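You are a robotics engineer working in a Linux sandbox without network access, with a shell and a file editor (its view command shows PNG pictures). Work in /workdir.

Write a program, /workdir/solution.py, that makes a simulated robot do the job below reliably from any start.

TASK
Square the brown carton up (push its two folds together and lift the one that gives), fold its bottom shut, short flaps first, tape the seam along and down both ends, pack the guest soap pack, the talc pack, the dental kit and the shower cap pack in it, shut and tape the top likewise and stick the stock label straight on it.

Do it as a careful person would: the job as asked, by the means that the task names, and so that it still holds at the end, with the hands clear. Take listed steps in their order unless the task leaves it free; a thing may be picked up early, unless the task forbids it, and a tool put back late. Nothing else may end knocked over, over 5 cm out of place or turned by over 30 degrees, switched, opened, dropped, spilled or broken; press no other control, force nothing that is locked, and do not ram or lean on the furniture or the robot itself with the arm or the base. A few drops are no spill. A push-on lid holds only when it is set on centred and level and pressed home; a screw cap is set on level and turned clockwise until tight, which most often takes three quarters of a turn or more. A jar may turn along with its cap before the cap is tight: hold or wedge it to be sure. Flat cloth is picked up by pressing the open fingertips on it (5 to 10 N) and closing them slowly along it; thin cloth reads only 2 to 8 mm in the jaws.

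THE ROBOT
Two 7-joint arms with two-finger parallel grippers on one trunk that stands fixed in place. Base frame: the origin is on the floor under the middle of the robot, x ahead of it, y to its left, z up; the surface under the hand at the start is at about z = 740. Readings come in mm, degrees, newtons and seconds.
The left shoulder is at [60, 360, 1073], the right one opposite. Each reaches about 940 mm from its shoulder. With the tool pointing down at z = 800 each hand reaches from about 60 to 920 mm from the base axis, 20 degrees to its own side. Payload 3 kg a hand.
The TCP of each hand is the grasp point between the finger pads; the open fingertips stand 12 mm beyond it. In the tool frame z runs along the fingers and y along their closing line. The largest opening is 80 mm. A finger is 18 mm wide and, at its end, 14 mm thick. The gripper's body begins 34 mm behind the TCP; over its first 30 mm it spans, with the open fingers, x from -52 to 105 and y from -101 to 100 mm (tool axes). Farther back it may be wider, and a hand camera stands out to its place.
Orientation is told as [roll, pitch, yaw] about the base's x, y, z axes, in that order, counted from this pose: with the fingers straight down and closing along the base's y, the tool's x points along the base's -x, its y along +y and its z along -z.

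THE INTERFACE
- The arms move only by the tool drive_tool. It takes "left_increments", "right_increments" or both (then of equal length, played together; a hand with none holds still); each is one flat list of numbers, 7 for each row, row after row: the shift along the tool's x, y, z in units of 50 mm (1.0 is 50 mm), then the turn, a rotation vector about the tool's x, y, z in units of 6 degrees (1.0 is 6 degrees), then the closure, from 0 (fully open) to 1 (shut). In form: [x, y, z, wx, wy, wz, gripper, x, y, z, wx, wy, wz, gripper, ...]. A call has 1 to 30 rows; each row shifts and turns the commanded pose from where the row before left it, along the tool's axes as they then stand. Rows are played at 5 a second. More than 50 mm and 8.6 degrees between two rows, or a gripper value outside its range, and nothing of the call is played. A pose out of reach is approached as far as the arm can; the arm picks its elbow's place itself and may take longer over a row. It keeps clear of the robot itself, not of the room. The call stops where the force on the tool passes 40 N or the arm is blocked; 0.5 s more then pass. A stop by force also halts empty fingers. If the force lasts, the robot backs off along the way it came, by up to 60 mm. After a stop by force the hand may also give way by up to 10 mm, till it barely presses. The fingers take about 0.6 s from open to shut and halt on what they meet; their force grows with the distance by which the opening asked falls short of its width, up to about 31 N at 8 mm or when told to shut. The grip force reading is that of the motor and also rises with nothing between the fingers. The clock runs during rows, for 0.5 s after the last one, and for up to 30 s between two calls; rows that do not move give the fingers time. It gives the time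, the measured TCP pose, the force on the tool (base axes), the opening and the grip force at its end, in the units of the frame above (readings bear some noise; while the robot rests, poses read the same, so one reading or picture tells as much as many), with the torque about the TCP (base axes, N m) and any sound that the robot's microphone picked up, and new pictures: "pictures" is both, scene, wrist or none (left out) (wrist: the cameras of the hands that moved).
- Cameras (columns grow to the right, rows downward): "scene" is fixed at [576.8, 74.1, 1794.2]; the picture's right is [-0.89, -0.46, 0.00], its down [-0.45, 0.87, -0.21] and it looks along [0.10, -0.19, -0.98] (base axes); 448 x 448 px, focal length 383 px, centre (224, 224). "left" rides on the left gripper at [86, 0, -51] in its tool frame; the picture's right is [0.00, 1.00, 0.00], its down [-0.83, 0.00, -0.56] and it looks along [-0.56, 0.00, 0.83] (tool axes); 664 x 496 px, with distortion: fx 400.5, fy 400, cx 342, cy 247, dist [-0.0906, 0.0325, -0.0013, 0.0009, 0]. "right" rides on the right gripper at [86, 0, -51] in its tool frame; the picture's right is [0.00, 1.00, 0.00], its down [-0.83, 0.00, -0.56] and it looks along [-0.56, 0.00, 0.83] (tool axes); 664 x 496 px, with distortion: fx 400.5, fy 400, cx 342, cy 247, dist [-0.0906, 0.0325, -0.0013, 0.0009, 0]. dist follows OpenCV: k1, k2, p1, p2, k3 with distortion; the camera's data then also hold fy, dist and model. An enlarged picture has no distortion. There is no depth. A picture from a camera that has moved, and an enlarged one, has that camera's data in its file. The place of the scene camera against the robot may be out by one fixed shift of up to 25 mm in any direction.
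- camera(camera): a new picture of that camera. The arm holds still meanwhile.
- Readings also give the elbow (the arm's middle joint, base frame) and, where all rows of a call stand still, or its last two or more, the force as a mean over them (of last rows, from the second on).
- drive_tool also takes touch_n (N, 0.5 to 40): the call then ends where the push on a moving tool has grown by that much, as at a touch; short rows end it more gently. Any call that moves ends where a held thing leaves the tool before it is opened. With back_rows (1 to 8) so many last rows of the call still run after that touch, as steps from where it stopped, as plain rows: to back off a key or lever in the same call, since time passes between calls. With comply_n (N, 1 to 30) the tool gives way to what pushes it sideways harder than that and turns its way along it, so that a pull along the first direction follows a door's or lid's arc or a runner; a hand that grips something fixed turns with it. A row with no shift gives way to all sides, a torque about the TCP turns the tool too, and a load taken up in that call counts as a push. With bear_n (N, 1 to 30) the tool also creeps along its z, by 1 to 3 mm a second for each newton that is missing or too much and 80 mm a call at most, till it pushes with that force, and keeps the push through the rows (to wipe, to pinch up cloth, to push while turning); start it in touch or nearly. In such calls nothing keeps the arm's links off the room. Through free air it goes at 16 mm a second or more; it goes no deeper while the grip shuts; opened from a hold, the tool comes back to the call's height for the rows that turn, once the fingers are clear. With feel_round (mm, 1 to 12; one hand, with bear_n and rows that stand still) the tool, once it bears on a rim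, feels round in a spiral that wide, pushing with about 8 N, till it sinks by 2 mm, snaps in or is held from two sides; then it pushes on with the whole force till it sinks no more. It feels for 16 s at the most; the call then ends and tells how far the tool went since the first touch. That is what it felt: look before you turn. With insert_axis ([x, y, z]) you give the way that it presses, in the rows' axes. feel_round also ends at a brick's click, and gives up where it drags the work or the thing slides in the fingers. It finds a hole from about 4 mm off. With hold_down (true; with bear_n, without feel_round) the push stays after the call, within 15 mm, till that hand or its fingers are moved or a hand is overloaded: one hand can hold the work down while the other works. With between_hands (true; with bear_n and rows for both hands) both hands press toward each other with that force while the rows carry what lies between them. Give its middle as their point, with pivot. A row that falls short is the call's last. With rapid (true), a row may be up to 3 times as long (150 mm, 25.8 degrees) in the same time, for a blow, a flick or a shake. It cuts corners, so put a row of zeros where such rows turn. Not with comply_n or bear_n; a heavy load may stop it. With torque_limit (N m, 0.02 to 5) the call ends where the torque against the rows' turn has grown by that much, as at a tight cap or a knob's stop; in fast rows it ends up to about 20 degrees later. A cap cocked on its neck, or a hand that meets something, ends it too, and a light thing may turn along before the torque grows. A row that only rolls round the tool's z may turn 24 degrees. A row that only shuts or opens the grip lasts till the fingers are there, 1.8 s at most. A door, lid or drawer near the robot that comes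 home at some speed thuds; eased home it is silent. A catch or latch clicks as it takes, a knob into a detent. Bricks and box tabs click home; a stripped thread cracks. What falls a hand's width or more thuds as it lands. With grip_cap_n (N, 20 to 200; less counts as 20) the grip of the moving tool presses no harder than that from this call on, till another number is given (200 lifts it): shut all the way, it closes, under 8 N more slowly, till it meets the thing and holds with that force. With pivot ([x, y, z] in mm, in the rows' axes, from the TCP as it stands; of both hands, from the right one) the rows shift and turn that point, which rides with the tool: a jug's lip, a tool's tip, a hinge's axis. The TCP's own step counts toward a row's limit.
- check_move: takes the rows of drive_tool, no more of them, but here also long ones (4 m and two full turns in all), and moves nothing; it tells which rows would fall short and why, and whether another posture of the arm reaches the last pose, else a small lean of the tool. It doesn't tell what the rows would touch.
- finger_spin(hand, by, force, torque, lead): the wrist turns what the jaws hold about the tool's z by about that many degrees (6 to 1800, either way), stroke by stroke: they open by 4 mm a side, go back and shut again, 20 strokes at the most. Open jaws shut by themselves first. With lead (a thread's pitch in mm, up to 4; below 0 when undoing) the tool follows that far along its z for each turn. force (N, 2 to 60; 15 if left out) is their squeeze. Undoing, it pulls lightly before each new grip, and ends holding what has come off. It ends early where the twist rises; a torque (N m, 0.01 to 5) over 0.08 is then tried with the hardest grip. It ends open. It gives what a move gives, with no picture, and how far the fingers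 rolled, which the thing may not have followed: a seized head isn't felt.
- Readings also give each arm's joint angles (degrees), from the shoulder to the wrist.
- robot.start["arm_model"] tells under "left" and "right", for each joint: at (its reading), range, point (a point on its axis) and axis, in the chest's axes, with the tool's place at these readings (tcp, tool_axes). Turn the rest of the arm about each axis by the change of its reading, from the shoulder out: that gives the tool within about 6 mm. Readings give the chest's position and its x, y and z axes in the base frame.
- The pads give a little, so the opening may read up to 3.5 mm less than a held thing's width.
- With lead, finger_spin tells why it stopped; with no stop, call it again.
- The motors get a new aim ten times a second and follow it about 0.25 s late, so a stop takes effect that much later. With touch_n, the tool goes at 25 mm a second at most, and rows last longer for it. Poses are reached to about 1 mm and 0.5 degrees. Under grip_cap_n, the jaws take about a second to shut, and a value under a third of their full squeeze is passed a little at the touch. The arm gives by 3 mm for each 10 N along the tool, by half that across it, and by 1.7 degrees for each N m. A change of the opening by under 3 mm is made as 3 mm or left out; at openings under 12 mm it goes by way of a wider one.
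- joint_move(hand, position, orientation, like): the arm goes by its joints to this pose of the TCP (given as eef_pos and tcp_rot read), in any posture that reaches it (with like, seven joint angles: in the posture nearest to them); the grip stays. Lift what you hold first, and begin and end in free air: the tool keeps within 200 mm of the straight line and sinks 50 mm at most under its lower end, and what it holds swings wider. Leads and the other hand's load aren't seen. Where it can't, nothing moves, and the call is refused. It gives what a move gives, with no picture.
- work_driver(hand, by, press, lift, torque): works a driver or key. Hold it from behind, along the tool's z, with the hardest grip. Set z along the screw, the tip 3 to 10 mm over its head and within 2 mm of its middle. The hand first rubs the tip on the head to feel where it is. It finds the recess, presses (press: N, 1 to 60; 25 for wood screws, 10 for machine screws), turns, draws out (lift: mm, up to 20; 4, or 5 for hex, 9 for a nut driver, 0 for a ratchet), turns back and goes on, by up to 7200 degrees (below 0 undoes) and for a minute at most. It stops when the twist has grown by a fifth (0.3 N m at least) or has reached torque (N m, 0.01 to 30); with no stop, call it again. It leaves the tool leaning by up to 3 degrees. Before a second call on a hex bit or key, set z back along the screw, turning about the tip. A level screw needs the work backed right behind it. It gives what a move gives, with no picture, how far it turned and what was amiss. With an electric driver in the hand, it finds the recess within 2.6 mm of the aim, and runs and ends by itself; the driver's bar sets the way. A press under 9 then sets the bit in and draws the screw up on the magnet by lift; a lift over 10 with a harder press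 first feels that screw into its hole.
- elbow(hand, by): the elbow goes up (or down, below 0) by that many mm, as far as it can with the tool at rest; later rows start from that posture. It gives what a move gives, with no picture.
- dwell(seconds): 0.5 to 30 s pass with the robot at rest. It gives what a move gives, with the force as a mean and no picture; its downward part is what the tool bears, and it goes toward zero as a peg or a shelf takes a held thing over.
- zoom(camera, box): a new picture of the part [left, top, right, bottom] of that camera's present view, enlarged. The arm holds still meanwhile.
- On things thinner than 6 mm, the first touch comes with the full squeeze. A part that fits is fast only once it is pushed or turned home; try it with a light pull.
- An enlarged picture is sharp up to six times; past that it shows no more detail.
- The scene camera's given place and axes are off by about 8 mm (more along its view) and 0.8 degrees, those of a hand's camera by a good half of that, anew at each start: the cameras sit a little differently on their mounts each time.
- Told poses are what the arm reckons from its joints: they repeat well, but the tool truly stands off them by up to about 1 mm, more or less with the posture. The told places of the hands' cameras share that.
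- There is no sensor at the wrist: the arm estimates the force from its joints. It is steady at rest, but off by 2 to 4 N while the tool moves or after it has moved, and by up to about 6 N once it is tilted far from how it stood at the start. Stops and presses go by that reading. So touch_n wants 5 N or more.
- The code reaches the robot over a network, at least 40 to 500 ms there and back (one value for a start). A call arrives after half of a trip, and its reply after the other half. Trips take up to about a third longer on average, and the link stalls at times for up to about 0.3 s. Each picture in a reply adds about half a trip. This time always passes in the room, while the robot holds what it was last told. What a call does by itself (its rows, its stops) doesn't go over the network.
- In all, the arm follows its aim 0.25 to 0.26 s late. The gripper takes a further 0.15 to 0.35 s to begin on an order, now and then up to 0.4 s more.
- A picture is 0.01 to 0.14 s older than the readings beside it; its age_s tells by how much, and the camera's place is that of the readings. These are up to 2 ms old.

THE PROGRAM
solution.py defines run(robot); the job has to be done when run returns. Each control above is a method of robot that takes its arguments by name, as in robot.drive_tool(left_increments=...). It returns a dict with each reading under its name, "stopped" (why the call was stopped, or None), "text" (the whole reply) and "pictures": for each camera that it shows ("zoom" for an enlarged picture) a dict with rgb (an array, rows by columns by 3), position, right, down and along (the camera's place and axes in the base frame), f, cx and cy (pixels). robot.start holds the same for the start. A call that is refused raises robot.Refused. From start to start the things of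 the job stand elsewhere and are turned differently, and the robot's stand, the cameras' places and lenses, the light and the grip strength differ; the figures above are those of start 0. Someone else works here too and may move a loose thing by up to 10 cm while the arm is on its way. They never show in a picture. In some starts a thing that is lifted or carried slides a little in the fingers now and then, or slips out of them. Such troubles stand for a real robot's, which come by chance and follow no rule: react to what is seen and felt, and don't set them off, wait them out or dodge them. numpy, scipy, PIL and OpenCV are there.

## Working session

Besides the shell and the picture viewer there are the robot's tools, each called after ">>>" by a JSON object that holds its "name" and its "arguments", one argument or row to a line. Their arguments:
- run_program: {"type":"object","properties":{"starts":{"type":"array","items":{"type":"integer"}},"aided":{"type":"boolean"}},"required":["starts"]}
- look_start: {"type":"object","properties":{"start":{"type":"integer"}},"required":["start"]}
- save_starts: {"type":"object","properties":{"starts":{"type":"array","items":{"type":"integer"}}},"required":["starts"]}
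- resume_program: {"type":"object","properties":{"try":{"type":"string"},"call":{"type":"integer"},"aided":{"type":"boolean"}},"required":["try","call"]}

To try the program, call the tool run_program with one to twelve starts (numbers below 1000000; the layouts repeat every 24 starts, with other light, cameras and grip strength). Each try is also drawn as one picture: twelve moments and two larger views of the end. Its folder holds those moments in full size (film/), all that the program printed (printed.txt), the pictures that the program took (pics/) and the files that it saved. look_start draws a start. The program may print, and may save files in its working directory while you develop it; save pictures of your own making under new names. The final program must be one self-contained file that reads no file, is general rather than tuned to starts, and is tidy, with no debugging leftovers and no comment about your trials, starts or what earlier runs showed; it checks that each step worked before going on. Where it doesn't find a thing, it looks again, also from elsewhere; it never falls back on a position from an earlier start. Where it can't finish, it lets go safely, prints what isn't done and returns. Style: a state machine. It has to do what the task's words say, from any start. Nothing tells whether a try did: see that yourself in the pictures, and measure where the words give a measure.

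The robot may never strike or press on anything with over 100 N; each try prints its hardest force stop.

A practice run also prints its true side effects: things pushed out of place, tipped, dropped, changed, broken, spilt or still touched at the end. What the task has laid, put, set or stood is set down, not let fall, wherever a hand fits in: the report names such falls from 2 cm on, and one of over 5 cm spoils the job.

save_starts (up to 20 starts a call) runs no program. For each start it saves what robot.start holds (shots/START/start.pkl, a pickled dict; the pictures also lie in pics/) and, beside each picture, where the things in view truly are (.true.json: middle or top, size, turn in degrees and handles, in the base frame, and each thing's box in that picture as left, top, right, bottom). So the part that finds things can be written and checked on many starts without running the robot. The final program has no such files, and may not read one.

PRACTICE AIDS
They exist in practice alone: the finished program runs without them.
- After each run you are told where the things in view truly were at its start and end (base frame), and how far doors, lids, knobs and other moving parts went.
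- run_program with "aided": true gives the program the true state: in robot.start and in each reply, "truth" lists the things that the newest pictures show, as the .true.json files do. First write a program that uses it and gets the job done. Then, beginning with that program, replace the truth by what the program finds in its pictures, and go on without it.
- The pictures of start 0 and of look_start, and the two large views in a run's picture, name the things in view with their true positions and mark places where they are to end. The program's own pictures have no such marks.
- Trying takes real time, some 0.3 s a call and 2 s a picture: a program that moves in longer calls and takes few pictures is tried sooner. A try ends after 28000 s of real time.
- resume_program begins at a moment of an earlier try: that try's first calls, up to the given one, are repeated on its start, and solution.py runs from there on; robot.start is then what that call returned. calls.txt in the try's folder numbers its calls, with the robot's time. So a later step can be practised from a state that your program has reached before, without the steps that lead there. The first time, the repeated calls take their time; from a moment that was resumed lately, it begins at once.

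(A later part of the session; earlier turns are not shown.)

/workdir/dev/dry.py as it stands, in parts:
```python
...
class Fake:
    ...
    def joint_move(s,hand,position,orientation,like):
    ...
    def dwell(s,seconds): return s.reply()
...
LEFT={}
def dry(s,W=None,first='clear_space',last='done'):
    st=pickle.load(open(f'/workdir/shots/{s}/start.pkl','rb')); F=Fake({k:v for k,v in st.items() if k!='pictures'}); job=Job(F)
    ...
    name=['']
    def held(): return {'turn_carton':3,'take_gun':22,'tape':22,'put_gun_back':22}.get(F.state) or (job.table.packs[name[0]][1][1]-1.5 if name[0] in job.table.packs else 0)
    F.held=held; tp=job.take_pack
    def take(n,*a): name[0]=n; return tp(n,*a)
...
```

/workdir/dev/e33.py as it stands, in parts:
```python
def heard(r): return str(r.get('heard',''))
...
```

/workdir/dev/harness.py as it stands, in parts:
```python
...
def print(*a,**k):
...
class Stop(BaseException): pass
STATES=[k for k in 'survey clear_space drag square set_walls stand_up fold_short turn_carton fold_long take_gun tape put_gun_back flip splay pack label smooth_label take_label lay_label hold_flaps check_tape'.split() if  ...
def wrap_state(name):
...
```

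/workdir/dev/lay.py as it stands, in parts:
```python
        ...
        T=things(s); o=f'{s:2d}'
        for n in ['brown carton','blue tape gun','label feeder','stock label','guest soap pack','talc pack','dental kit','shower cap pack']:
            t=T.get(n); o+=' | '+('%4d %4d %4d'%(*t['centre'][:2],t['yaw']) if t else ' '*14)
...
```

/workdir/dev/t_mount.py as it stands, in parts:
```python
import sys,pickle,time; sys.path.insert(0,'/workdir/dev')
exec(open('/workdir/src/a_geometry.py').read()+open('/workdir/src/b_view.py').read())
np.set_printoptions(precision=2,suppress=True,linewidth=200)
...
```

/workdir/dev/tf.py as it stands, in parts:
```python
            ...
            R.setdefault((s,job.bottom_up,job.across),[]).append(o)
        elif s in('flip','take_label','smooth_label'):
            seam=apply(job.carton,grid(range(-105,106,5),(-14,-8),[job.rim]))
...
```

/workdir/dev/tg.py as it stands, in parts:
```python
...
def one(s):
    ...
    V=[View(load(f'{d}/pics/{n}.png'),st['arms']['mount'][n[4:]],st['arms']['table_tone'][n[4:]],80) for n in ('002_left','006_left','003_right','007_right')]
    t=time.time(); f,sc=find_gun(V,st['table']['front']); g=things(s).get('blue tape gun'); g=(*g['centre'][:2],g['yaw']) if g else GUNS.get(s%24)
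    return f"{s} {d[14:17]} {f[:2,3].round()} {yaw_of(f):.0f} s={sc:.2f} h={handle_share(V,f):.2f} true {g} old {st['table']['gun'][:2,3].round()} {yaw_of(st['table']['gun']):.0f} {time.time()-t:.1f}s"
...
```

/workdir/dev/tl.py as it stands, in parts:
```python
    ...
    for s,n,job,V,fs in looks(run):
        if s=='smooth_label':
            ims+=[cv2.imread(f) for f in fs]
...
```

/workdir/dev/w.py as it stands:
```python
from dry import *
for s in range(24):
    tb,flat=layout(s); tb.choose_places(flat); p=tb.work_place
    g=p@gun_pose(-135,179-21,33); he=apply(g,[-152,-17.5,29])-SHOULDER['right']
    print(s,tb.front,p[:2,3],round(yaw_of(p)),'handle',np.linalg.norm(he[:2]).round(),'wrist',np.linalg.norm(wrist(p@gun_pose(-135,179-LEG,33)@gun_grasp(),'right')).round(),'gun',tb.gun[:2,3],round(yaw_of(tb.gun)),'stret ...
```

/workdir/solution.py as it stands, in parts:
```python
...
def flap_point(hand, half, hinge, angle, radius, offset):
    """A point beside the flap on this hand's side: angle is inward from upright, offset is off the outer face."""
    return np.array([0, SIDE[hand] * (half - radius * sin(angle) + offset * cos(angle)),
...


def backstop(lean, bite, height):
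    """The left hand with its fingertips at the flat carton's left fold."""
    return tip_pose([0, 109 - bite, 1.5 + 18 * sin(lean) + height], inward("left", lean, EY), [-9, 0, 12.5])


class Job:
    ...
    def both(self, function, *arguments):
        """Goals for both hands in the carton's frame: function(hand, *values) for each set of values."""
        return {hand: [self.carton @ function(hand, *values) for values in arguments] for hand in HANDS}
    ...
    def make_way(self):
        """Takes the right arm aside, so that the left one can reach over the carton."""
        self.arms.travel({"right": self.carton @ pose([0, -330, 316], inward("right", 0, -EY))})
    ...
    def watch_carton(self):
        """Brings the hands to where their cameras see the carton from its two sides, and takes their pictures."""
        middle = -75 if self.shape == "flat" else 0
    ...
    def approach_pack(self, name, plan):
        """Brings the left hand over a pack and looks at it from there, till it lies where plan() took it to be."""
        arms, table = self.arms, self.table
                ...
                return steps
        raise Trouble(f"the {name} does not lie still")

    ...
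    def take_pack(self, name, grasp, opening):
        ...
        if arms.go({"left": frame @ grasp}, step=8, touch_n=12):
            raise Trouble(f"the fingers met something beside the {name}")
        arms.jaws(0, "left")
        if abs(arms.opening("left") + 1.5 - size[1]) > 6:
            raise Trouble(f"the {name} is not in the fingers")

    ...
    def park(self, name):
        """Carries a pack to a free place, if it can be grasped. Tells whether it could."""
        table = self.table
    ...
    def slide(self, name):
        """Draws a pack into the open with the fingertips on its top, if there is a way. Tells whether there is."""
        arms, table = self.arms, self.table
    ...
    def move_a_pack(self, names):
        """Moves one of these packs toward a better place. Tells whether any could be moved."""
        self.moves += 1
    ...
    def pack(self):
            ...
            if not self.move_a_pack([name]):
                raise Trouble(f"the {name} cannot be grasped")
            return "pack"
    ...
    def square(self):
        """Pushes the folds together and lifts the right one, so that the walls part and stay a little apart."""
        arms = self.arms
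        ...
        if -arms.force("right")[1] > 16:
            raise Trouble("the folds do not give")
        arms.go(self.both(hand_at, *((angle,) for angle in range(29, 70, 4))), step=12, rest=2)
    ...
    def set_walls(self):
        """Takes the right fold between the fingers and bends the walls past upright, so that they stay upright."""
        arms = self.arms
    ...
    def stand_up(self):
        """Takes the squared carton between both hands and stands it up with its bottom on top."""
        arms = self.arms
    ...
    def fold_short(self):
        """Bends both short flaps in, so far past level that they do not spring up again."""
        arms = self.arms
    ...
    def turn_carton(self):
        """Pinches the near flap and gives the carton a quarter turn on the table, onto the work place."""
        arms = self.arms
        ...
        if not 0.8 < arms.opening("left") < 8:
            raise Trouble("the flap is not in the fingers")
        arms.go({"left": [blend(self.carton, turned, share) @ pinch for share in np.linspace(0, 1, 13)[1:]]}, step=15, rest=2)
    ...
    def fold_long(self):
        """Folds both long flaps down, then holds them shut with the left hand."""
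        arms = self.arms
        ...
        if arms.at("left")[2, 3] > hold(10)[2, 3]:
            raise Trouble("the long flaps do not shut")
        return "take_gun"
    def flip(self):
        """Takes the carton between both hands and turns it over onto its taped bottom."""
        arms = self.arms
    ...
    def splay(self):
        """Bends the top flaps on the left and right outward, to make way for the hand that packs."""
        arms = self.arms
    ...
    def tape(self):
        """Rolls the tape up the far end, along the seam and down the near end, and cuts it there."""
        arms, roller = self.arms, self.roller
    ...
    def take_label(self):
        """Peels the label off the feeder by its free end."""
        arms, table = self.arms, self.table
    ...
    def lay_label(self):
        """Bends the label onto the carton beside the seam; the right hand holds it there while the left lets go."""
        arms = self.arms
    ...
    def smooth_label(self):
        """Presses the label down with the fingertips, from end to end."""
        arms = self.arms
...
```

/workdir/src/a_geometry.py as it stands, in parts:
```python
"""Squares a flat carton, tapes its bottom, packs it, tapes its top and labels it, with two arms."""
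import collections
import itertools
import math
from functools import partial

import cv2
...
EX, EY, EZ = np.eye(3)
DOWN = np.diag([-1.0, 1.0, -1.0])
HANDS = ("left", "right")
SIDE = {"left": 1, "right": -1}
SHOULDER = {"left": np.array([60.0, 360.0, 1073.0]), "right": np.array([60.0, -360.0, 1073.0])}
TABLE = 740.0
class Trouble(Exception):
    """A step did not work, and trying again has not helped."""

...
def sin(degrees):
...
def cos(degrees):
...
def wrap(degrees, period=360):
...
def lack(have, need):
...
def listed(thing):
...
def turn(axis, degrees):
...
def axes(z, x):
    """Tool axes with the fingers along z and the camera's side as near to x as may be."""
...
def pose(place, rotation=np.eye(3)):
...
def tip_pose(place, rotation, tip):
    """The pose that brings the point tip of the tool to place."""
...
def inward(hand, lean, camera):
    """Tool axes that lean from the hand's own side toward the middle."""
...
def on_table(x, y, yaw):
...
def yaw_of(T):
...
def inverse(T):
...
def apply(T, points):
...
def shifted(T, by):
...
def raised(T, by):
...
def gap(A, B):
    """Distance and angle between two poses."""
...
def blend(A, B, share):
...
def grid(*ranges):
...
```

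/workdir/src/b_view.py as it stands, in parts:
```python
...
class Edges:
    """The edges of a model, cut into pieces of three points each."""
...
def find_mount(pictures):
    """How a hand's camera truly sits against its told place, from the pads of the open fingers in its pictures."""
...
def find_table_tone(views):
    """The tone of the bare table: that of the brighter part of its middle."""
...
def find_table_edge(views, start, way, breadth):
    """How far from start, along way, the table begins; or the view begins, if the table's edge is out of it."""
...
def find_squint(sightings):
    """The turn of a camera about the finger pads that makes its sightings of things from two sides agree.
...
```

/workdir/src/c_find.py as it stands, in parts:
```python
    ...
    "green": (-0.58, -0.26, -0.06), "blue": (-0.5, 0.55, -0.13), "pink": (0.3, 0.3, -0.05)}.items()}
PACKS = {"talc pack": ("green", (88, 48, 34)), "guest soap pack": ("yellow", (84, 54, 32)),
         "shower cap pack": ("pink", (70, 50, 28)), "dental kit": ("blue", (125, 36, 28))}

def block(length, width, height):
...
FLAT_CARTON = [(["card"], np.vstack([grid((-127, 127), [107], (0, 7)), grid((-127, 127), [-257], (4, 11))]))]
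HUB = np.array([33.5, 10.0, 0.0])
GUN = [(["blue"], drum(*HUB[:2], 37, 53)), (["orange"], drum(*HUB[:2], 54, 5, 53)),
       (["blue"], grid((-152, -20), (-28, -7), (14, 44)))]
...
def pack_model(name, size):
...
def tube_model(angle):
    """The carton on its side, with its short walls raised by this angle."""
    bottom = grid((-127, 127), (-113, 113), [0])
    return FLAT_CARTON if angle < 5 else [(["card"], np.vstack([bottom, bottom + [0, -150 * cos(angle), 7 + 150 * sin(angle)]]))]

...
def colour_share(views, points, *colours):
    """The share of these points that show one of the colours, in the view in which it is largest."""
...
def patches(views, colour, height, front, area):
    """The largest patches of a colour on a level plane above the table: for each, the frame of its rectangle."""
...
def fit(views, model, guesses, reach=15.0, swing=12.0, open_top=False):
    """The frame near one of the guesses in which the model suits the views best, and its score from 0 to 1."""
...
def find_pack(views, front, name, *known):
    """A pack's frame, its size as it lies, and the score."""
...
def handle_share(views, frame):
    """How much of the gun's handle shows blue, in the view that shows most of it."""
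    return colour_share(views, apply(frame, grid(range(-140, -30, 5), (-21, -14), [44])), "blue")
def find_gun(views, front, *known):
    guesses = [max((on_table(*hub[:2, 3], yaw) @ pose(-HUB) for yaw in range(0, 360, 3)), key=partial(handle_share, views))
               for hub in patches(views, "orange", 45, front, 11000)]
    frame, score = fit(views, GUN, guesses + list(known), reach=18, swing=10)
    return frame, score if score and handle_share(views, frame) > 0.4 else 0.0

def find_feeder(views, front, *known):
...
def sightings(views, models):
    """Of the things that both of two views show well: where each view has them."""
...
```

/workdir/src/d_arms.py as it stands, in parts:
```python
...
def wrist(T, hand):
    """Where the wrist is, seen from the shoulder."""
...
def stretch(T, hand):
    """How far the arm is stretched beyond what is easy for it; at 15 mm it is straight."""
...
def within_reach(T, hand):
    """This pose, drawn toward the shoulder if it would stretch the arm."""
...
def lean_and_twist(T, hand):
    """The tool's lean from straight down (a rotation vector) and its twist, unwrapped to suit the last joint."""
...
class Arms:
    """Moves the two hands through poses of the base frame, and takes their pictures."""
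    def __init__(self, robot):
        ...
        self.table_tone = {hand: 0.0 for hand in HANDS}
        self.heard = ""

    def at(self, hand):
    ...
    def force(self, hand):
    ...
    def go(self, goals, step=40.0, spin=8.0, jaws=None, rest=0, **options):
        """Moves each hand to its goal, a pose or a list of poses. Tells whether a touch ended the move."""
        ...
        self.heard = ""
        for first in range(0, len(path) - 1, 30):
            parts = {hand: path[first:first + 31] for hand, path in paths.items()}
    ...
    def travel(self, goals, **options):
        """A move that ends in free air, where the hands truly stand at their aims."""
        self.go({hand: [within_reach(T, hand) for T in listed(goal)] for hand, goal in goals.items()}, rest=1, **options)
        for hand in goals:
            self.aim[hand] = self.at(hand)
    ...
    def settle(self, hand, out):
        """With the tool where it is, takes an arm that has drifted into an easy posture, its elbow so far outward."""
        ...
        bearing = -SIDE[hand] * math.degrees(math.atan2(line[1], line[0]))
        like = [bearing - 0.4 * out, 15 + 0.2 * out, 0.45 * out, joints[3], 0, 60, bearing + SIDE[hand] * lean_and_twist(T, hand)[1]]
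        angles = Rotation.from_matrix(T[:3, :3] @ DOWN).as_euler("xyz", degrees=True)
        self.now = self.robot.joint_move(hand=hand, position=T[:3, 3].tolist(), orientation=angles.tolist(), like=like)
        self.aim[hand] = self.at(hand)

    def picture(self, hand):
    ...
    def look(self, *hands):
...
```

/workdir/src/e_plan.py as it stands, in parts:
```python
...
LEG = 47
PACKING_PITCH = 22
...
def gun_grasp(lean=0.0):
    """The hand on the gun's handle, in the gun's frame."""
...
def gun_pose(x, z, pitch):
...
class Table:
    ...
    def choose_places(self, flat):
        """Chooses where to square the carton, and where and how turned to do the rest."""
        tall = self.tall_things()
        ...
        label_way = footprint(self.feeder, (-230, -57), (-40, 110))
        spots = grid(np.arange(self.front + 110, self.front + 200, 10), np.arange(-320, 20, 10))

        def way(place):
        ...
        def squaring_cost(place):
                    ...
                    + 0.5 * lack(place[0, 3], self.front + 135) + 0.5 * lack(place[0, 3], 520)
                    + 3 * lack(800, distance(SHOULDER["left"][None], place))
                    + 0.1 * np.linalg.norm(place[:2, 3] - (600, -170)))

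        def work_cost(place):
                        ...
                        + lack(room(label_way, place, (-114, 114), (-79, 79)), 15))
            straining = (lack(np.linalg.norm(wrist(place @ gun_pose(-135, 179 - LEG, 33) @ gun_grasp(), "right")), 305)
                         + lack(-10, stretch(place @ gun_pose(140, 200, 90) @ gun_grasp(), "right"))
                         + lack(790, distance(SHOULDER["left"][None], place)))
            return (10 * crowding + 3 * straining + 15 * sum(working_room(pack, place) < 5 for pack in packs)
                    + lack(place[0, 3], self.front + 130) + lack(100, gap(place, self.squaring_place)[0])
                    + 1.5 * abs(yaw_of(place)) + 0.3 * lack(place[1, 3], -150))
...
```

View /workdir/dev/m1.png

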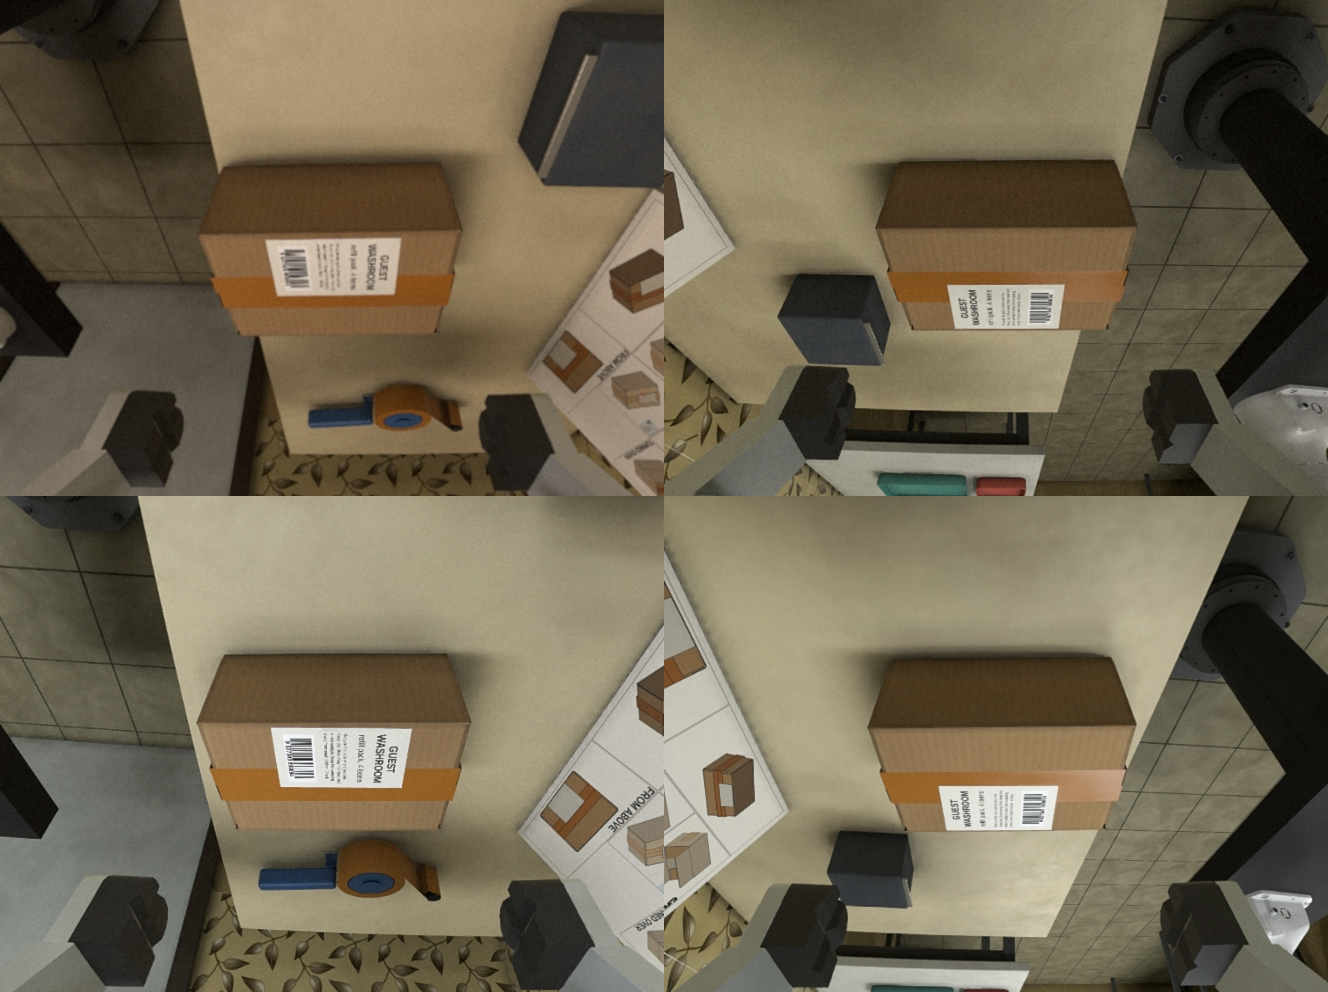

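```bash
cd /workdir; cp -r src dev/src_w8; cat > src/f_job.py <<'E'


# ---------------------------------------------------------------- the job

def lookout(x, y, z, pitch, yaw):
    return pose([x, y, z], turn(EZ, yaw) @ turn(EY, pitch) @ DOWN)


LOOKOUTS = [{"left": lookout(480, 120, 1130, 8, 0), "right": lookout(480, -480, 1130, 8, 0)},
            {"left": lookout(560, 260, 1100, 0, -90), "right": lookout(560, -620, 1100, 0, 90)},
            {"left": lookout(480, 300, 1130, 8, 0), "right": lookout(620, -600, 1100, 0, 0)},
            {"left": lookout(620, 0, 1100, 0, 0), "right": lookout(400, -560, 1080, 8, 0)}]
SURE = {"pack": 0.55, "tape gun": 0.55, "label feeder": 0.55, "carton": 0.35, "label": 0.55}
# For each pack: its place across the open carton, the hand's roll there, and the height on which it comes to lie.
PACKING = {"talc pack": (48, 28, 20), "guest soap pack": (-12, -5, 11),
           "shower cap pack": (-4, 0, 40), "dental kit": (-2, 0, 67)}
QUARTER_TURN = pose([0, 0, 0], turn(EZ, -90))
LABEL_HAND = axes([cos(42), 0, -sin(42)], EY)
LABEL_HEIGHT = 75
LABEL_LINE = 36
STEPS = ["square the carton", "shut and tape the bottom", *(f"pack the {name}" for name in PACKS),
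         "shut and tape the top", "stick the label on"]
# Where to go on after a state has failed and the hands have let go. Any other state begins again.
AFTER_TROUBLE = {"square": "size_up", "set_walls": "size_up", "stand_up": "check_standing",
                 "fold_short": "check_short_flaps", "turn_carton": "check_place", "fold_long": "check_place",
                 "tape": "check_gun", "put_gun_back": "check_gun", "flip": "check_flip", "splay": "check_splay",
                 "pack": "check_pack", "take_label": "check_label", "lay_label": "check_label",
                 "smooth_label": "check_label"}
MOST_VISITS = collections.defaultdict(lambda: 6, clear_space=20, pack=12, check_pack=12, recover=8)


def flap_point(hand, half, hinge, angle, radius, offset):
    """A point beside the flap on this hand's side: angle is inward from upright, offset is off the outer face."""
    return np.array([0, SIDE[hand] * (half - radius * sin(angle) + offset * cos(angle)),
                     hinge + radius * cos(angle) + offset * sin(angle)])


def backstop(lean, bite, height):
    """The left hand with its fingertips at the flat carton's left fold."""
    return tip_pose([0, 109 - bite, 1.5 + 18 * sin(lean) + height], inward("left", lean, EY), [-9, 0, 12.5])


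class Job:
    """The state machine. A state does or checks one step, and returns the name of the next state."""

    def __init__(self, robot):
        self.robot, self.arms = robot, Arms(robot)
        self.table = self.carton = self.gun_place = self.grip = self.failed = None
        self.shape, self.wall_angle, self.squeeze = "flat", 0, 29
        self.bottom_up = self.across = True
        self.lifted = self.tape_ran = self.smoothed = False
        self.held = {}
        self.moves = 0
        self.to_do = list(STEPS)

    def run(self, state="survey"):
        visits = collections.Counter()
        while state != "done":
            visits[state, len(self.to_do)] += 1
            if visits[state, len(self.to_do)] > MOST_VISITS[state]:
                state = "give_up"
            try:
                state = getattr(self, state)()
            except (Trouble, self.robot.Refused) as trouble:
                print(f"Trouble in {state}: {trouble}")
                self.failed = self.failed if state == "recover" else state
                state = "recover"

    def tick(self, step):
        self.to_do = [other for other in self.to_do if other != step]

    # ------------------------------------------------------------ when a step fails

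    def let_go(self, hand):
        """Sets down what the hand holds, opens it and draws it back into free air."""
        arms = self.arms
        arms.aim = {each: arms.at(each) if each == hand else arms.aim[each] for each in HANDS}
        if self.lifted:
            self.lifted = False
            arms.go({each: raised(arms.aim[each], -110) for each in HANDS}, step=5, touch_n=8)
        if hand in self.held and arms.opening(hand) > 12:
            arms.travel({hand: raised(arms.aim[hand], max(110, TABLE + 240 - arms.aim[hand][2, 3]))}, step=15)
            self.cross_over(hand, raised(self.held[hand][0], 40))
            self.set_down(hand, *self.held[hand])
        self.held.pop(hand, None)
        arms.jaws(min(80, arms.opening(hand) + 12), hand)
        arms.travel({hand: arms.aim[hand] @ pose(-20 * EZ)}, step=8)
        self.rise(hand)

    def recover(self):
        self.let_go("right")
        if self.failed != "take_gun":
            self.let_go("left")
        return AFTER_TROUBLE.get(self.failed, self.failed)

    def give_up(self):
        for hand in reversed(HANDS):
            with contextlib.suppress(Trouble, self.robot.Refused):
                self.let_go(hand)
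        print("Not done:", "; ".join(self.to_do))
        return "done"

    # ------------------------------------------------------------ moves that several steps share

    @property
    def rim(self):
        return 179 if self.bottom_up else 105

    def side_hinges(self, across):
        """How far from the middle, and how high, the upper flaps on the left and right are hinged."""
        return (112, self.rim - 6) if across else (77, self.rim - 2)

    def carton_box(self):
        if self.shape == "flat":
            return self.carton, (-127, 127), (-260, 110), (-50, 11)
        return open_carton_box(self.carton)

    def both(self, function, *arguments):
        """Goals for both hands in the carton's frame: function(hand, *values) for each set of values."""
        return {hand: [self.carton @ function(hand, *values) for values in arguments] for hand in HANDS}

    def between_hands(self):
        """How hard the hands press on what lies between them."""
        return (self.arms.force("left") - self.arms.force("right")) @ self.carton[:3, 1] / 2

    def rise(self, *hands):
        aim = self.arms.aim
        self.arms.travel({hand: raised(aim[hand], lack(aim[hand][2, 3], TABLE + 290)) for hand in hands})

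    def make_way(self):
        """Takes the right arm aside, so that the left one can reach over the carton."""
        self.arms.travel({"right": self.carton @ pose([0, -330, 316], inward("right", 0, -EY))})
        self.arms.settle("right", 70)

    def cross_over(self, hand, goal, **options):
        """Takes a hand to a goal by way of a height at which it clears all that stands on the table."""
        height = TABLE + (135 if self.shape == "flat" else 235 if hand == "left" else 280)
        start = self.arms.aim[hand]
        vias = [raised(T, lack(T[2, 3], height)) for T in (start, goal)] if gap(start, goal)[0] > 30 else []
        self.arms.travel({hand: vias + [goal]}, **options)

    def pick(self, hand, grasp, opening, width, name):
        """Comes down on a thing of this width and shuts the fingers on it."""
        arms = self.arms
        arms.go({hand: raised(grasp, 40)}, step=25, jaws=opening, rest=1)
        if arms.go({hand: grasp}, step=8, touch_n=12):
            raise Trouble(f"the fingers met something beside the {name}")
        arms.jaws(0, hand)
        if abs(arms.opening(hand) + 1.5 - width) > 6:
            raise Trouble(f"the {name} is not in the fingers")
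        self.held[hand] = grasp, width

    def set_down(self, hand, goal, width):
        arms = self.arms
        arms.go({hand: raised(goal, 22)}, step=20)
        arms.go({hand: raised(goal, -4)}, step=4, touch_n=7)
        arms.jaws(max(50, width + 9) if hand == "right" else width + 9, hand)
        del self.held[hand]
        arms.travel({hand: raised(goal, 60)}, step=20)

    # ------------------------------------------------------------ looking

    def search(self, kind, finder, views, *hands):
        """Finds a thing in these views, or else in views that these hands take from other places."""
        for poses in LOOKOUTS + [None]:
            *found, score = finder(views)
            if score > SURE[kind]:
                return found
            if poses is None:
                raise Trouble(f"the {kind} is not to be found")
            self.rise(*hands)
            self.arms.travel({hand: poses[hand] for hand in hands}, jaws=80)
            views = self.arms.look(*hands)

    def survey(self):
        """Sets the cameras right, finds the table's edges and all things on it, and chooses the places for the work."""
        arms = self.arms
        pictures = {hand: [] for hand in HANDS}
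        for poses in LOOKOUTS[:2]:
            arms.travel(poses, jaws=80)
            for hand in HANDS:
                pictures[hand].append(arms.picture(hand))

        def views_of(*hands):
            return [arms.view(hand, picture) for hand in hands for picture in pictures[hand]]

        def find(kind, finder, *details):
            return self.search(kind, lambda others: finder(others, table.front, *details), views, *HANDS)

        for hand in HANDS:
            arms.mount[hand], arms.table_tone[hand] = find_mount(pictures[hand]), 0.0
            arms.table_tone[hand] = find_table_tone(views_of(hand))
        views = views_of(*HANDS)
        front = 280 + find_table_edge(views, np.array([280, -650, TABLE]), EX, 950)
        left_end = 600 - find_table_edge(views, np.array([front + 20, 600, TABLE]), -EY, 300)
        table = self.table = Table(front, left_end)
        self.carton, = find("carton", find_flat_carton)
        table.gun, = find("tape gun", find_gun)
        table.feeder, = find("label feeder", find_feeder)
        table.packs = {name: tuple(find("pack", find_pack, name)) for name in PACKS}
        models = [(FLAT_CARTON, self.carton), (GUN, table.gun)]
        models += [(pack_model(name, size), frame) for name, (frame, size) in table.packs.items()]
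        for hand in HANDS:
            arms.mount[hand] = arms.mount[hand] @ find_squint(sightings(views_of(hand), models))
        table.choose_places(self.carton)
        return "clear_space"

    def watch_carton(self):
        """Brings the hands to where their cameras see the carton from its two sides, and takes their pictures."""
        def hand_at(hand):
            middle = -75 if self.shape == "flat" else 0
            return pose([0, middle + SIDE[hand] * 206, 316], inward(hand, 11, SIDE[hand] * EY))

        self.arms.travel(self.both(hand_at, ()), jaws=80)
        self.arms.settle("left", 50)
        return self.arms.look(*HANDS)

    def fit_carton(self, views):
        """The carton's frame, the angle of its walls and the score, in the shapes that it can have now."""
        if self.shape in ("open", "shut"):
            models = {90: [(["card"], block(*((157, 227) if self.across else (227, 157)), self.rim))]}
        else:
            models = {angle: tube_model(angle) for angle in ([0] if self.shape == "flat" else WALL_ANGLES)}
        fits = []
        for (angle, model), (reach, swing, doubt) in itertools.product(models.items(), ((18, 8, 0), (120, 24, 0.05))):
            frame, score = fit(views, model, [self.carton], reach, swing, self.shape == "open")
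            fits.append((frame, angle, score - doubt))
        return max(fits, key=lambda found: found[-1])

    def find_carton(self):
        """Measures where the carton is, and returns the left and the right camera's view of it."""
        for _ in range(3):
            views = self.watch_carton()
            frame, self.wall_angle = self.search("carton", self.fit_carton, views, *HANDS)
            moved, self.carton = gap(frame, self.carton)[0], frame
            if moved < 30:
                break
        return views

    def flap_edges(self, views, low, high):
        """How plainly the flaps on the left and right both show their free edges at an angle in this range."""
        half, hinge = self.side_hinges(self.across)
        edge = Edges([[(-60, 0, 0), (60, 0, 0)]])
        strengths = []
        for hand, view in zip(HANDS, views):
            middles = np.array([flap_point(hand, half, hinge, angle, 74, 0) for angle in range(low, high + 1, 2)])
            step, _ = view.steps(apply(self.carton, middles[:, None] + edge.points), self.carton[:3, 0], 3)
            strengths.append(np.median(np.linalg.norm(step, axis=-1), axis=1).max())
        return min(strengths)

    def shows(self, views, colour, xs, ys, height):
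        """The share of a level patch in the carton's frame that shows this colour."""
        points = grid(np.linspace(*xs, 30), np.linspace(*ys, 30), [height])
        return colour_share(views, apply(self.carton, points), colour)

    # ------------------------------------------------------------ packs

    def approach_pack(self, name, plan):
        """Brings the left hand over a pack and looks at it from there, till it lies where plan() took it to be."""
        arms, table = self.arms, self.table
        for _ in range(4):
            frame, size = table.packs[name]
            steps = plan()
            if steps is None:
                return None
            self.cross_over("left", raised(frame @ steps[0], 110), jaws=80)
            seen, lying = self.search("pack", lambda views: find_pack(views, table.front, name, frame),
                                      arms.look("left"), "left")
            half_turns = round(wrap(yaw_of(seen) - yaw_of(frame)) / 180)
            seen = seen @ pose([0, 0, 0], turn(EZ, 180 * half_turns))
            table.packs[name] = seen, lying
            above = gap(arms.aim["left"], raised(frame @ steps[0], 110))[0] < 60
            if above and lying == size and max(gap(seen, frame)) < 10:
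                return steps
        raise Trouble(f"the {name} does not lie still")

    def take_pack(self, name, grasp, opening):
        frame, size = self.table.packs[name]
        self.pick("left", frame @ grasp, opening, size[1], name)

    def park(self, name):
        """Carries a pack to a free place, if it can be grasped. Tells whether it could."""
        table = self.table
        steps = self.approach_pack(name, lambda: table.parking(name, self.carton_box()))
        if steps:
            grasp, opening, place = steps
            size = table.packs[name][1]
            self.take_pack(name, grasp, opening)
            self.cross_over("left", raised(place @ grasp, 40))
            self.set_down("left", place @ grasp, size[1])
            table.packs[name] = place, size
        return bool(steps)

    def slide(self, name):
        """Draws a pack into the open with the fingertips on its top, if there is a way. Tells whether there is."""
        arms, table = self.arms, self.table
        steps = self.approach_pack(name, lambda: table.sliding(name, self.carton_box()))
        if steps:
            frame, size = table.packs[name]
            press, shift = frame @ steps[0], steps[1]
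            arms.go({"left": raised(press, 15)}, step=25, jaws=4)
            depth = arms.press("left", lambda depth: raised(press, -depth), -EZ, 7, 3, -4, 8)
            arms.go({"left": shifted(raised(press, -depth), shift)}, step=8, rest=1)
            arms.travel({"left": shifted(raised(press, 60), shift)}, step=20)
            table.packs[name] = shifted(frame, shift), size
        return bool(steps)

    def move_a_pack(self, names):
        """Moves one of these packs toward a better place. Tells whether any could be moved."""
        self.moves += 1
        return self.moves < 18 and (any(map(self.park, names)) or any(map(self.slide, names)))

    def clear_space(self):
        """Moves the packs that lie in the way of the work, or where they will be hard to take."""
        table = self.table
        names = [name for name in PACKS if not table.well_placed(name)]
        names.sort(key=lambda name: table.packs[name][0][0, 3])
        return "clear_space" if names and self.move_a_pack(names) else "drag"

    def pack(self):
        arms, table = self.arms, self.table
        name = next(iter(table.packs))
        self.make_way()

        def plan():
            grasps = table.grasps(name, table.packs[name][0], self.carton_box(), [PACKING_PITCH])
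            return grasps[0][1:] if grasps else None

        steps = self.approach_pack(name, plan)
        if steps is None:
            if not self.move_a_pack([name]):
                raise Trouble(f"the {name} cannot be grasped")
            return "pack"
        self.take_pack(name, *steps)
        across, roll, floor = PACKING[name]
        _, width, height = table.packs[name][1]
        goal = self.carton @ pose([8, across, floor + height - 2], turn(EX, roll) @ pitched(PACKING_PITCH))
        self.cross_over("left", shifted(goal, (0, -across / 2, TABLE + 215 - goal[2, 3])))
        arms.go({"left": raised(goal, 50)}, step=25)
        self.set_down("left", goal, width)
        arms.travel({"left": shifted(goal, (0, -across / 2, TABLE + 235 - goal[2, 3]))})
        return "check_pack"

    def check_pack(self):
        packs = self.table.packs
        name = next(iter(packs))
        views = self.find_carton()
        if self.shows(views, PACKS[name][0], (-68, 68), (-100, 100), PACKING[name][2] + 20) > 0.025:
            del packs[name]
            self.tick(f"pack the {name}")
        return "pack" if packs else "fold_short"

    # ------------------------------------------------------------ squaring the carton

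    def drag(self):
        """Slides the flat carton to where both hands have room at its folds; small circles let it turn easily."""
        arms, goal = self.arms, self.table.squaring_place
        self.find_carton()
        length, angle = gap(self.carton, goal)
        if length < 12 and angle < 4:
            return "square"

        def hand(frame, height, x=0, y=0):
            return frame @ pose([x, y - 60, height], inward("right", 0, -EY))

        arms.travel({"left": shifted(arms.aim["left"], 120 * EY), "right": hand(self.carton, 120)})
        arms.go({"right": hand(self.carton, 40)})
        depth = arms.press("right", lambda depth: hand(self.carton, -depth), -EZ, 14, 3.3, -28, -12)
        count = 4 + math.ceil(max(length / 8, angle / 0.8))
        radii = [3 * min(3, k, count - k) for k in range(count + 1)]
        arms.go({"right": [hand(blend(self.carton, goal, k / count), -depth, radius * cos(60 * k), radius * sin(60 * k))
                           for k, radius in enumerate(radii)]}, rest=2)
        self.carton = goal
        arms.travel({"right": hand(goal, 120)})
        return "drag"

    def square(self):
        """Pushes the folds together and lifts the right one, so that the walls part and stay a little apart."""
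        arms = self.arms
        first_bite = 9

        def hand_at(hand, angle, slack=0, height=0):
            bite = np.interp(angle, (8, 25, 65), (first_bite, 3, 1)) - slack
            if hand == "left":
                return backstop(np.interp(angle, (15, 45), (0, 27)), bite, height)
            place = [0, bite - 110 - 150 * cos(angle) - 4 * sin(angle), 1.5 + 150 * sin(angle) + height]
            return tip_pose(place, inward(hand, np.interp(angle, (25, 60), (-8, 0)), -EY), [-9, 0, 12.5])

        def lift(*angles):
            arms.go(self.both(hand_at, *((angle,) for angle in angles)), step=12, rest=2)

        arms.travel(self.both(hand_at, (0, 20, 120)), jaws=44)
        arms.go(self.both(hand_at, (0, 20, 28)), step=25, rest=1)
        arms.go(self.both(hand_at, (0, 20)), step=6, rest=2)
        if max(arms.force(hand)[2] for hand in HANDS) > 12:
            raise Trouble("the fingers met something beside the folds")
        arms.go(self.both(hand_at, (0,)), step=4, rest=3)
        while self.between_hands() < self.squeeze - 2:
            if first_bite >= 20:
                raise Trouble("the folds are not between the hands")
            first_bite += min(4, (self.squeeze - self.between_hands()) / 2.6)
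            arms.go(self.both(hand_at, (0,)), step=3, rest=3)
        lift(*range(1, 9), *range(10, 26, 3), 29, 33)
        if self.between_hands() > 12:
            lift(*range(30, -1, -3))
            self.squeeze = 34
            raise Trouble("the folds do not give")
        lift(*range(37, 70, 4))
        arms.go({"right": [self.carton @ hand_at("right", angle, 2) for angle in range(62, 12, -6)]}, step=15, rest=2)
        arms.travel({"right": [self.carton @ hand_at("right", 14, 25, height) for height in (0, 90)]})
        self.wall_angle = 12
        return "set_walls"

    def set_walls(self):
        """Takes the right fold between the fingers and bends the walls past upright, so that they stay upright."""
        arms, first = self.arms, max(12, self.wall_angle - 8)

        def hook(angle, slack=0, height=0):
            reach = 111.5 + 150 * cos(angle) + np.interp(angle, (12, 25, 85, 135), (-5, -2, 2, 14)) + slack
            place = [0, -reach, 150 * sin(angle) - 4 + height]
            return self.carton @ tip_pose(place, inward("right", 9, -EX), [0, -40, 11])

        def bend(angles, height):
            arms.go({"right": [hook(angle, 0, height(angle)) for angle in angles]}, step=12, rest=2)

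        arms.travel({"right": hook(first, 25, 90)}, jaws=80)
        idle = arms.force("right")
        arms.go({"right": [hook(first, 25), hook(first)]}, step=10, rest=2)
        bend([angle for angle in (14, 17, *range(20, 86, 5)) if angle > first], lambda angle: lack(55, angle) / 10)
        depth = arms.press("right", lambda depth: hook(85, 0, -depth), -EZ, 13, 3, -3, 10, idle)
        arms.travel({"left": [self.carton @ backstop(27, -20, 0), self.carton @ backstop(27, -130, 250)]}, step=30)
        bend((*range(89, 125, 4), 125, 128, 131, 134), lambda angle: np.interp(angle, (107, 127), (0, 2)) - depth)
        self.robot.dwell(seconds=9)
        bend(range(130, 85, -5), lambda angle: 7 - depth)
        arms.travel({"right": hook(90, 30, 100)}, step=15)
        return "size_up"

    def size_up(self):
        """Looks how far the walls of the lying carton are raised, and goes on from there."""
        self.shape = "tube"
        self.find_carton()
        if self.wall_angle == 90:
            return "stand_up"
        if self.wall_angle == 0:
            self.shape = "flat"
            return "drag"
        self.arms.travel({"left": self.carton @ backstop(27, -40, 200)}, jaws=44)
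        self.arms.go({"left": [self.carton @ backstop(27, bite, 0) for bite in (-30, 1)]}, step=10)
        return "set_walls"

    def carry_carton(self, hand_at, squeeze, way, stand, spin):
        """Squeezes the carton between both hands, carries it along a way and stands it down."""
        arms = self.arms
        arms.go(self.both(hand_at, (*squeeze, -15)), step=25, rest=2)
        idle = self.between_hands()
        arms.go(self.both(hand_at, (*squeeze, 4)), step=4, rest=2)
        if self.between_hands() - idle < 4:
            raise Trouble("the carton is not between the hands")
        self.lifted = True
        arms.go(self.both(hand_at, *((*station, 4) for station in way)), step=15, spin=spin)
        arms.go(self.both(hand_at, (*stand, 4)), step=4, rest=2)
        self.lifted = False
        arms.go(self.both(hand_at, (*stand, -25)), step=8)

    def stand_up(self):
        """Takes the squared carton between both hands and stands it up with its bottom on top."""
        def hand_at(hand, angle, height, overlap):
            grip = pose([-10, SIDE[hand] * (125.5 - overlap), 33.5], turn(EY, -18) @ inward(hand, 90, EZ))
            return pose(height * EZ, turn(EY, angle)) @ grip

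        self.arms.settle("right", 0)
        self.arms.travel(self.both(hand_at, (0, 200, -45)), jaws=48)
        self.carry_carton(hand_at, (0, 78.5), [(0, 165), (90, 170), (90, 135)], (90, 126.5), spin=6)
        self.arms.travel(self.both(hand_at, (60, 300, -70)))
        return "check_standing"

    def check_standing(self):
        self.shape, lying_at = "open", self.carton
        with contextlib.suppress(Trouble):
            if self.flap_edges(self.find_carton(), -16, 20) > 0.05:
                self.table.flat_way = []
                self.tick("square the carton")
                return "fold_short"
        self.carton = lying_at
        return "size_up"

    # ------------------------------------------------------------ flaps

    def fold_short(self):
        """Bends both short flaps in, so far past level that they do not spring up again."""
        arms, first = self.arms, 0 if self.bottom_up else -40

        def hand_at(hand, angle, offset=12, away=0):
            radius = np.interp(angle, (-40, 0, 60, 90, 135), (68, 58, 48, 42, 36))
            rotation = inward(hand, np.interp(angle, (135, 165), (25, 12)), -EX)
            place = flap_point(hand, 110, self.rim - 6, angle, radius, offset)
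            return tip_pose(place + away * np.array([0, 0.3 * SIDE[hand], 1]), rotation, [0, -47 * SIDE[hand], 8])

        arms.travel(self.both(hand_at, (first, 30, 80)), jaws=80)
        arms.go(self.both(hand_at, (first, 30)), step=25)
        arms.go(self.both(hand_at, *((angle,) for angle in np.linspace(first, 151, 19))), step=10, rest=3)
        self.robot.dwell(seconds=30)
        arms.go(self.both(hand_at, *((angle,) for angle in np.linspace(151, 40, 9))), step=15)
        arms.travel(self.both(hand_at, (40, 12, 100)))
        return "check_short_flaps"

    def check_short_flaps(self):
        views = self.find_carton()
        covered = min(self.shows([view], "card", (-50, 50), (57 * SIDE[hand], 100 * SIDE[hand]), self.rim - 3)
                      for hand, view in zip(HANDS, views))
        return "turn_carton" if covered > 0.6 and self.flap_edges(views, 70, 104) > 0.2 else "fold_short"

    def carton_goal(self):
        """Where the carton is to stand next, and whether with its length across; it does so only to be packed."""
        place, across = self.table.work_place, not self.bottom_up and bool(self.table.packs)
        return on_table(*place[:2, 3], 0) if across else place, across

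    def turn_carton(self):
        """Pinches the near flap and gives the carton a quarter turn on the table, onto the work place."""
        arms = self.arms
        goal, across = self.carton_goal()
        start, turned = self.carton @ QUARTER_TURN if self.across == across else self.carton, goal @ QUARTER_TURN
        splay = 0 if across or self.bottom_up else 30
        half, hinge = self.side_hinges(across)
        flap = np.array([-sin(splay), 0, cos(splay)])
        pinch, over = pose(np.array([-half, 0, hinge]) + 62 * flap, axes(-flap, EY)), pose([0, 0, -60])
        self.make_way()
        arms.travel({"left": raised(start @ pinch @ over, 20)}, jaws=56)
        arms.go({"left": [start @ pinch @ over, start @ pinch]}, step=20)
        arms.jaws(0, "left")
        if not 0.8 < arms.opening("left") < 8:
            raise Trouble("the flap is not in the fingers")
        try:
            arms.go({"left": [blend(start, turned, k / 12) @ pinch for k in range(1, 13)]}, step=15, rest=2)
        finally:
            reached = arms.aim["left"] @ inverse(pinch)
            reached = on_table(*reached[:2, 3], yaw_of(reached))
            self.across = across == (gap(reached, turned)[1] < 45)
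            self.carton = reached @ inverse(QUARTER_TURN) if self.across == across else reached
        arms.jaws(56, "left")
        arms.travel({"left": turned @ pinch @ over})
        return "check_place"

    def check_place(self):
        self.find_carton()
        goal, across = self.carton_goal()
        length, angle = gap(self.carton, goal)
        if self.across != across or length > 25 or angle > 8:
            return "turn_carton"
        return "splay" if across else "fold_long"

    def fold_long(self):
        """Folds both long flaps down, then holds them shut with the left hand."""
        arms, first = self.arms, 0 if self.bottom_up else -40

        def hand_at(hand, angle, offset=14, away=0):
            place = flap_point(hand, 75, self.rim - 2, angle, np.interp(angle, (-40, 0, 80), (68, 62, 45)), offset)
            return tip_pose(place + away * np.array([0, SIDE[hand], 1]), inward(hand, 40, SIDE[hand] * EY), [0, 0, 4])

        def hold(height):
            return self.carton @ tip_pose([-85, 0, self.rim + height], axes([sin(20), 0, -cos(20)], -EX), [0, 0, 9])

        arms.travel(self.both(hand_at, (first, 45, 60)), jaws=64)
        arms.go(self.both(hand_at, (first, 45)), step=25)
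        arms.go(self.both(hand_at, (first,), (first / 2,), (0,), (15,)), step=10, rest=1)
        arms.go(self.both(hand_at, *((angle,) for angle in range(17, 46, 2))), rest=1)
        arms.go(self.both(hand_at, *((angle,) for angle in range(52, 89, 6))), step=12, rest=3)
        arms.go(self.both(hand_at, *((angle,) for angle in (70, 50, 30, 10))), step=15)
        arms.travel(self.both(hand_at, (10, 60, 70)))
        self.make_way()
        arms.travel({"left": hold(100)}, jaws=80)
        for height, jaws in ((47, 76), (41, 66), (34, 57), (27, 49), (19, 43), (10, 38), (0, 38)):
            arms.go({"left": hold(height)}, step=8, jaws=jaws, rest=1)
        if arms.at("left")[2, 3] > hold(10)[2, 3]:
            raise Trouble("the long flaps do not shut")
        return "take_gun"

    def flip(self):
        """Takes the carton between both hands and turns it over onto its taped bottom."""
        def hand_at(hand, roll, height, overlap):
            if hand == "left":
                return tip_pose([0, 78.5 - overlap, height], turn(EZ, -10) @ inward(hand, 67, EZ), [9, -13, 12])
            tilt = np.interp(roll, (0, 180), (10, -25))
            return tip_pose([0, overlap - 78.5 - 9 * abs(sin(tilt)), height],
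                            turn(EY, roll) @ inward(hand, 90 - tilt, -EZ), [0, 0, 12])

        self.arms.settle("right", 0)
        self.arms.travel(self.both(hand_at, (90, 270, -70), (0, 220, -60)), jaws=60)
        way = [(roll, 190) for roll in range(0, 181, 30)] + [(180, 70)]
        self.carry_carton(hand_at, (0, 119), way, (180, 61.5), spin=5)
        self.arms.travel(self.both(hand_at, (180, 250, -70)))
        return "check_flip"

    def check_flip(self):
        self.shape, self.bottom_up = "open", False
        self.bottom_up = self.shows(self.find_carton(), "orange", (-100, 100), (-14, 14), 179) > 0.6
        return "flip" if self.bottom_up else "splay"

    def splay(self):
        """Bends the top flaps on the left and right outward, to make way for the hand that packs."""
        arms = self.arms

        def hand_at(hand, angle, radius, offset):
            place = flap_point(hand, *self.side_hinges(self.across), -angle, radius, -offset)
            return tip_pose(place, inward(hand, 18, SIDE[hand] * EY), [0, 0, 5])

        arms.travel(self.both(hand_at, (0, 150, 0)), jaws=56)
        arms.go(self.both(hand_at, (0, 100, 22), (0, 62, 22)), step=20)
        arms.go(self.both(hand_at, *((angle, 60, 11) for angle in np.linspace(8, 75, 10))), step=12, rest=2)
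        arms.travel(self.both(hand_at, *((angle, 62, 16) for angle in (60, 45, 30, 15)), (15, 150, 16)), step=20)
        return "check_splay"

    def check_splay(self):
        views = self.find_carton()
        if self.flap_edges(views, -60, -20) < 0.045:
            return "splay"
        return "pack" if self.across else "turn_carton"

    # ------------------------------------------------------------ tape

    def approach_gun(self, *places):
        """Brings the right hand over the gun's handle, with a grip that also reaches these places."""
        arms, table = self.arms, self.table
        for _ in range(4):
            farthest = max(stretch(place @ gun_grasp(), "right") for place in (table.gun, *places))
            self.grip = gun_grasp(min(13, lack(-10, farthest) / 3))
            hover = raised(table.gun @ self.grip, 150)
            arms.travel({"right": [raised(hover, 110), hover]}, jaws=80)
            seen, = self.search("tape gun", lambda views: find_gun(views, table.front, table.gun),
                                arms.look("right"), "right")
            moved, table.gun = max(gap(seen, table.gun)), seen
            if moved < 15 and gap(arms.aim["right"], hover)[0] < 100:
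                return
        raise Trouble("the tape gun does not lie still")

    def lift_gun(self):
        grasp = self.table.gun @ self.grip
        self.pick("right", grasp, 56, 23.5, "gun's handle")
        self.arms.travel({"right": raised(grasp, 250)}, step=25)

    def take_gun(self):
        self.approach_gun()
        self.gun_place = self.table.gun
        self.lift_gun()
        return "tape"

    def roller(self, x, height, pitch):
        return self.carton @ gun_pose(x, self.rim + height, pitch) @ self.grip

    def roll(self, *stations, step):
        self.arms.go({"right": [self.roller(*station) for station in stations]}, step=step, spin=3, rest=2)

    def meet_wall(self, end, height, pitch):
        """Brings the roller to the far (1) or near (-1) end wall, till the holding hand feels its push."""
        def pushes():
            return end * np.array([-self.arms.force("left"), self.arms.force("right")]) @ self.carton[:3, 0]

        self.roll((134 * end, height, pitch), step=3)
        idle = pushes()
        for x in end * np.arange(126, 100, -2):
            self.roll((x, height, pitch), step=3)
            if (pushes() - idle > (2, 9)).any():
                return x
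        raise Trouble("the roller does not meet the carton")

    def tape(self):
        """Rolls the tape up the far end, along the seam and down the near end, and cuts it there."""
        arms, roller, roll = self.arms, self.roller, self.roll

        def side_hold(height):
            return self.carton @ tip_pose([21, 55, self.rim + height], inward("left", 45, EY), [0, 0, 4])

        self.tape_ran, arms.heard = False, ""
        arms.travel({"right": [shifted(roller(130, 90, 90), -160 * EY), roller(142, 40, 90), roller(140, -LEG, 90)]},
                    step=30)
        wall = self.meet_wall(1, -LEG, 90)
        roll((wall, -20, 90), step=4)
        roll((134, -18, 90), (134, 8, 90), (122, 20, 85), (104, 20, 80), step=6)
        top = -arms.press("right", lambda depth: roller(104, -depth, 80), -EZ, 11, 2.2, -18, 4)
        roll((31, top, 80), step=8)
        start = arms.aim["left"]
        arms.go({"left": [shifted(start, (-10, 0, 40)), shifted(start, (-10, 150, 80)),
                          shifted(side_hold(39), (0, 40, 20)), side_hold(24)]}, jaws=80)
        arms.press("left", lambda depth: side_hold(-depth), -EZ, 12, 4, -15, 2)
        roll((-19, top, 75), (-60, top, 65), (-102, top + 1, 55), step=8)
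        roll((-106, 19, 48), (-124, 17, 38), (-135, 2, 33), (-135, -21, 33), step=6)
        wall = self.meet_wall(-1, -21, 33)
        roll((wall, -LEG, 33), step=4)
        in_one_piece, arms.heard = arms.heard.count("rip") > 7 and "snap" not in arms.heard, ""
        for pitch in range(40, 61, 4):
            roll((wall, -LEG, pitch), step=4)
            if "snap" in arms.heard:
                self.tape_ran = in_one_piece
                break
        roll((-148, -LEG, pitch), step=8)
        arms.travel({"left": [raised(arms.aim["left"], 40), shifted(arms.aim["left"], (0, 170, 110))]})
        arms.travel({"right": [roller(-150, 60, 60), shifted(roller(-100, 90, 70), -160 * EY)]})
        return "put_gun_back"

    def put_gun_back(self):
        rest = self.gun_place @ self.grip
        self.table.gun = self.gun_place
        self.arms.travel({"right": [raised(rest, 250), raised(rest, 25)]})
        self.set_down("right", rest, 23.5)
        return "check_gun"

    def check_gun(self):
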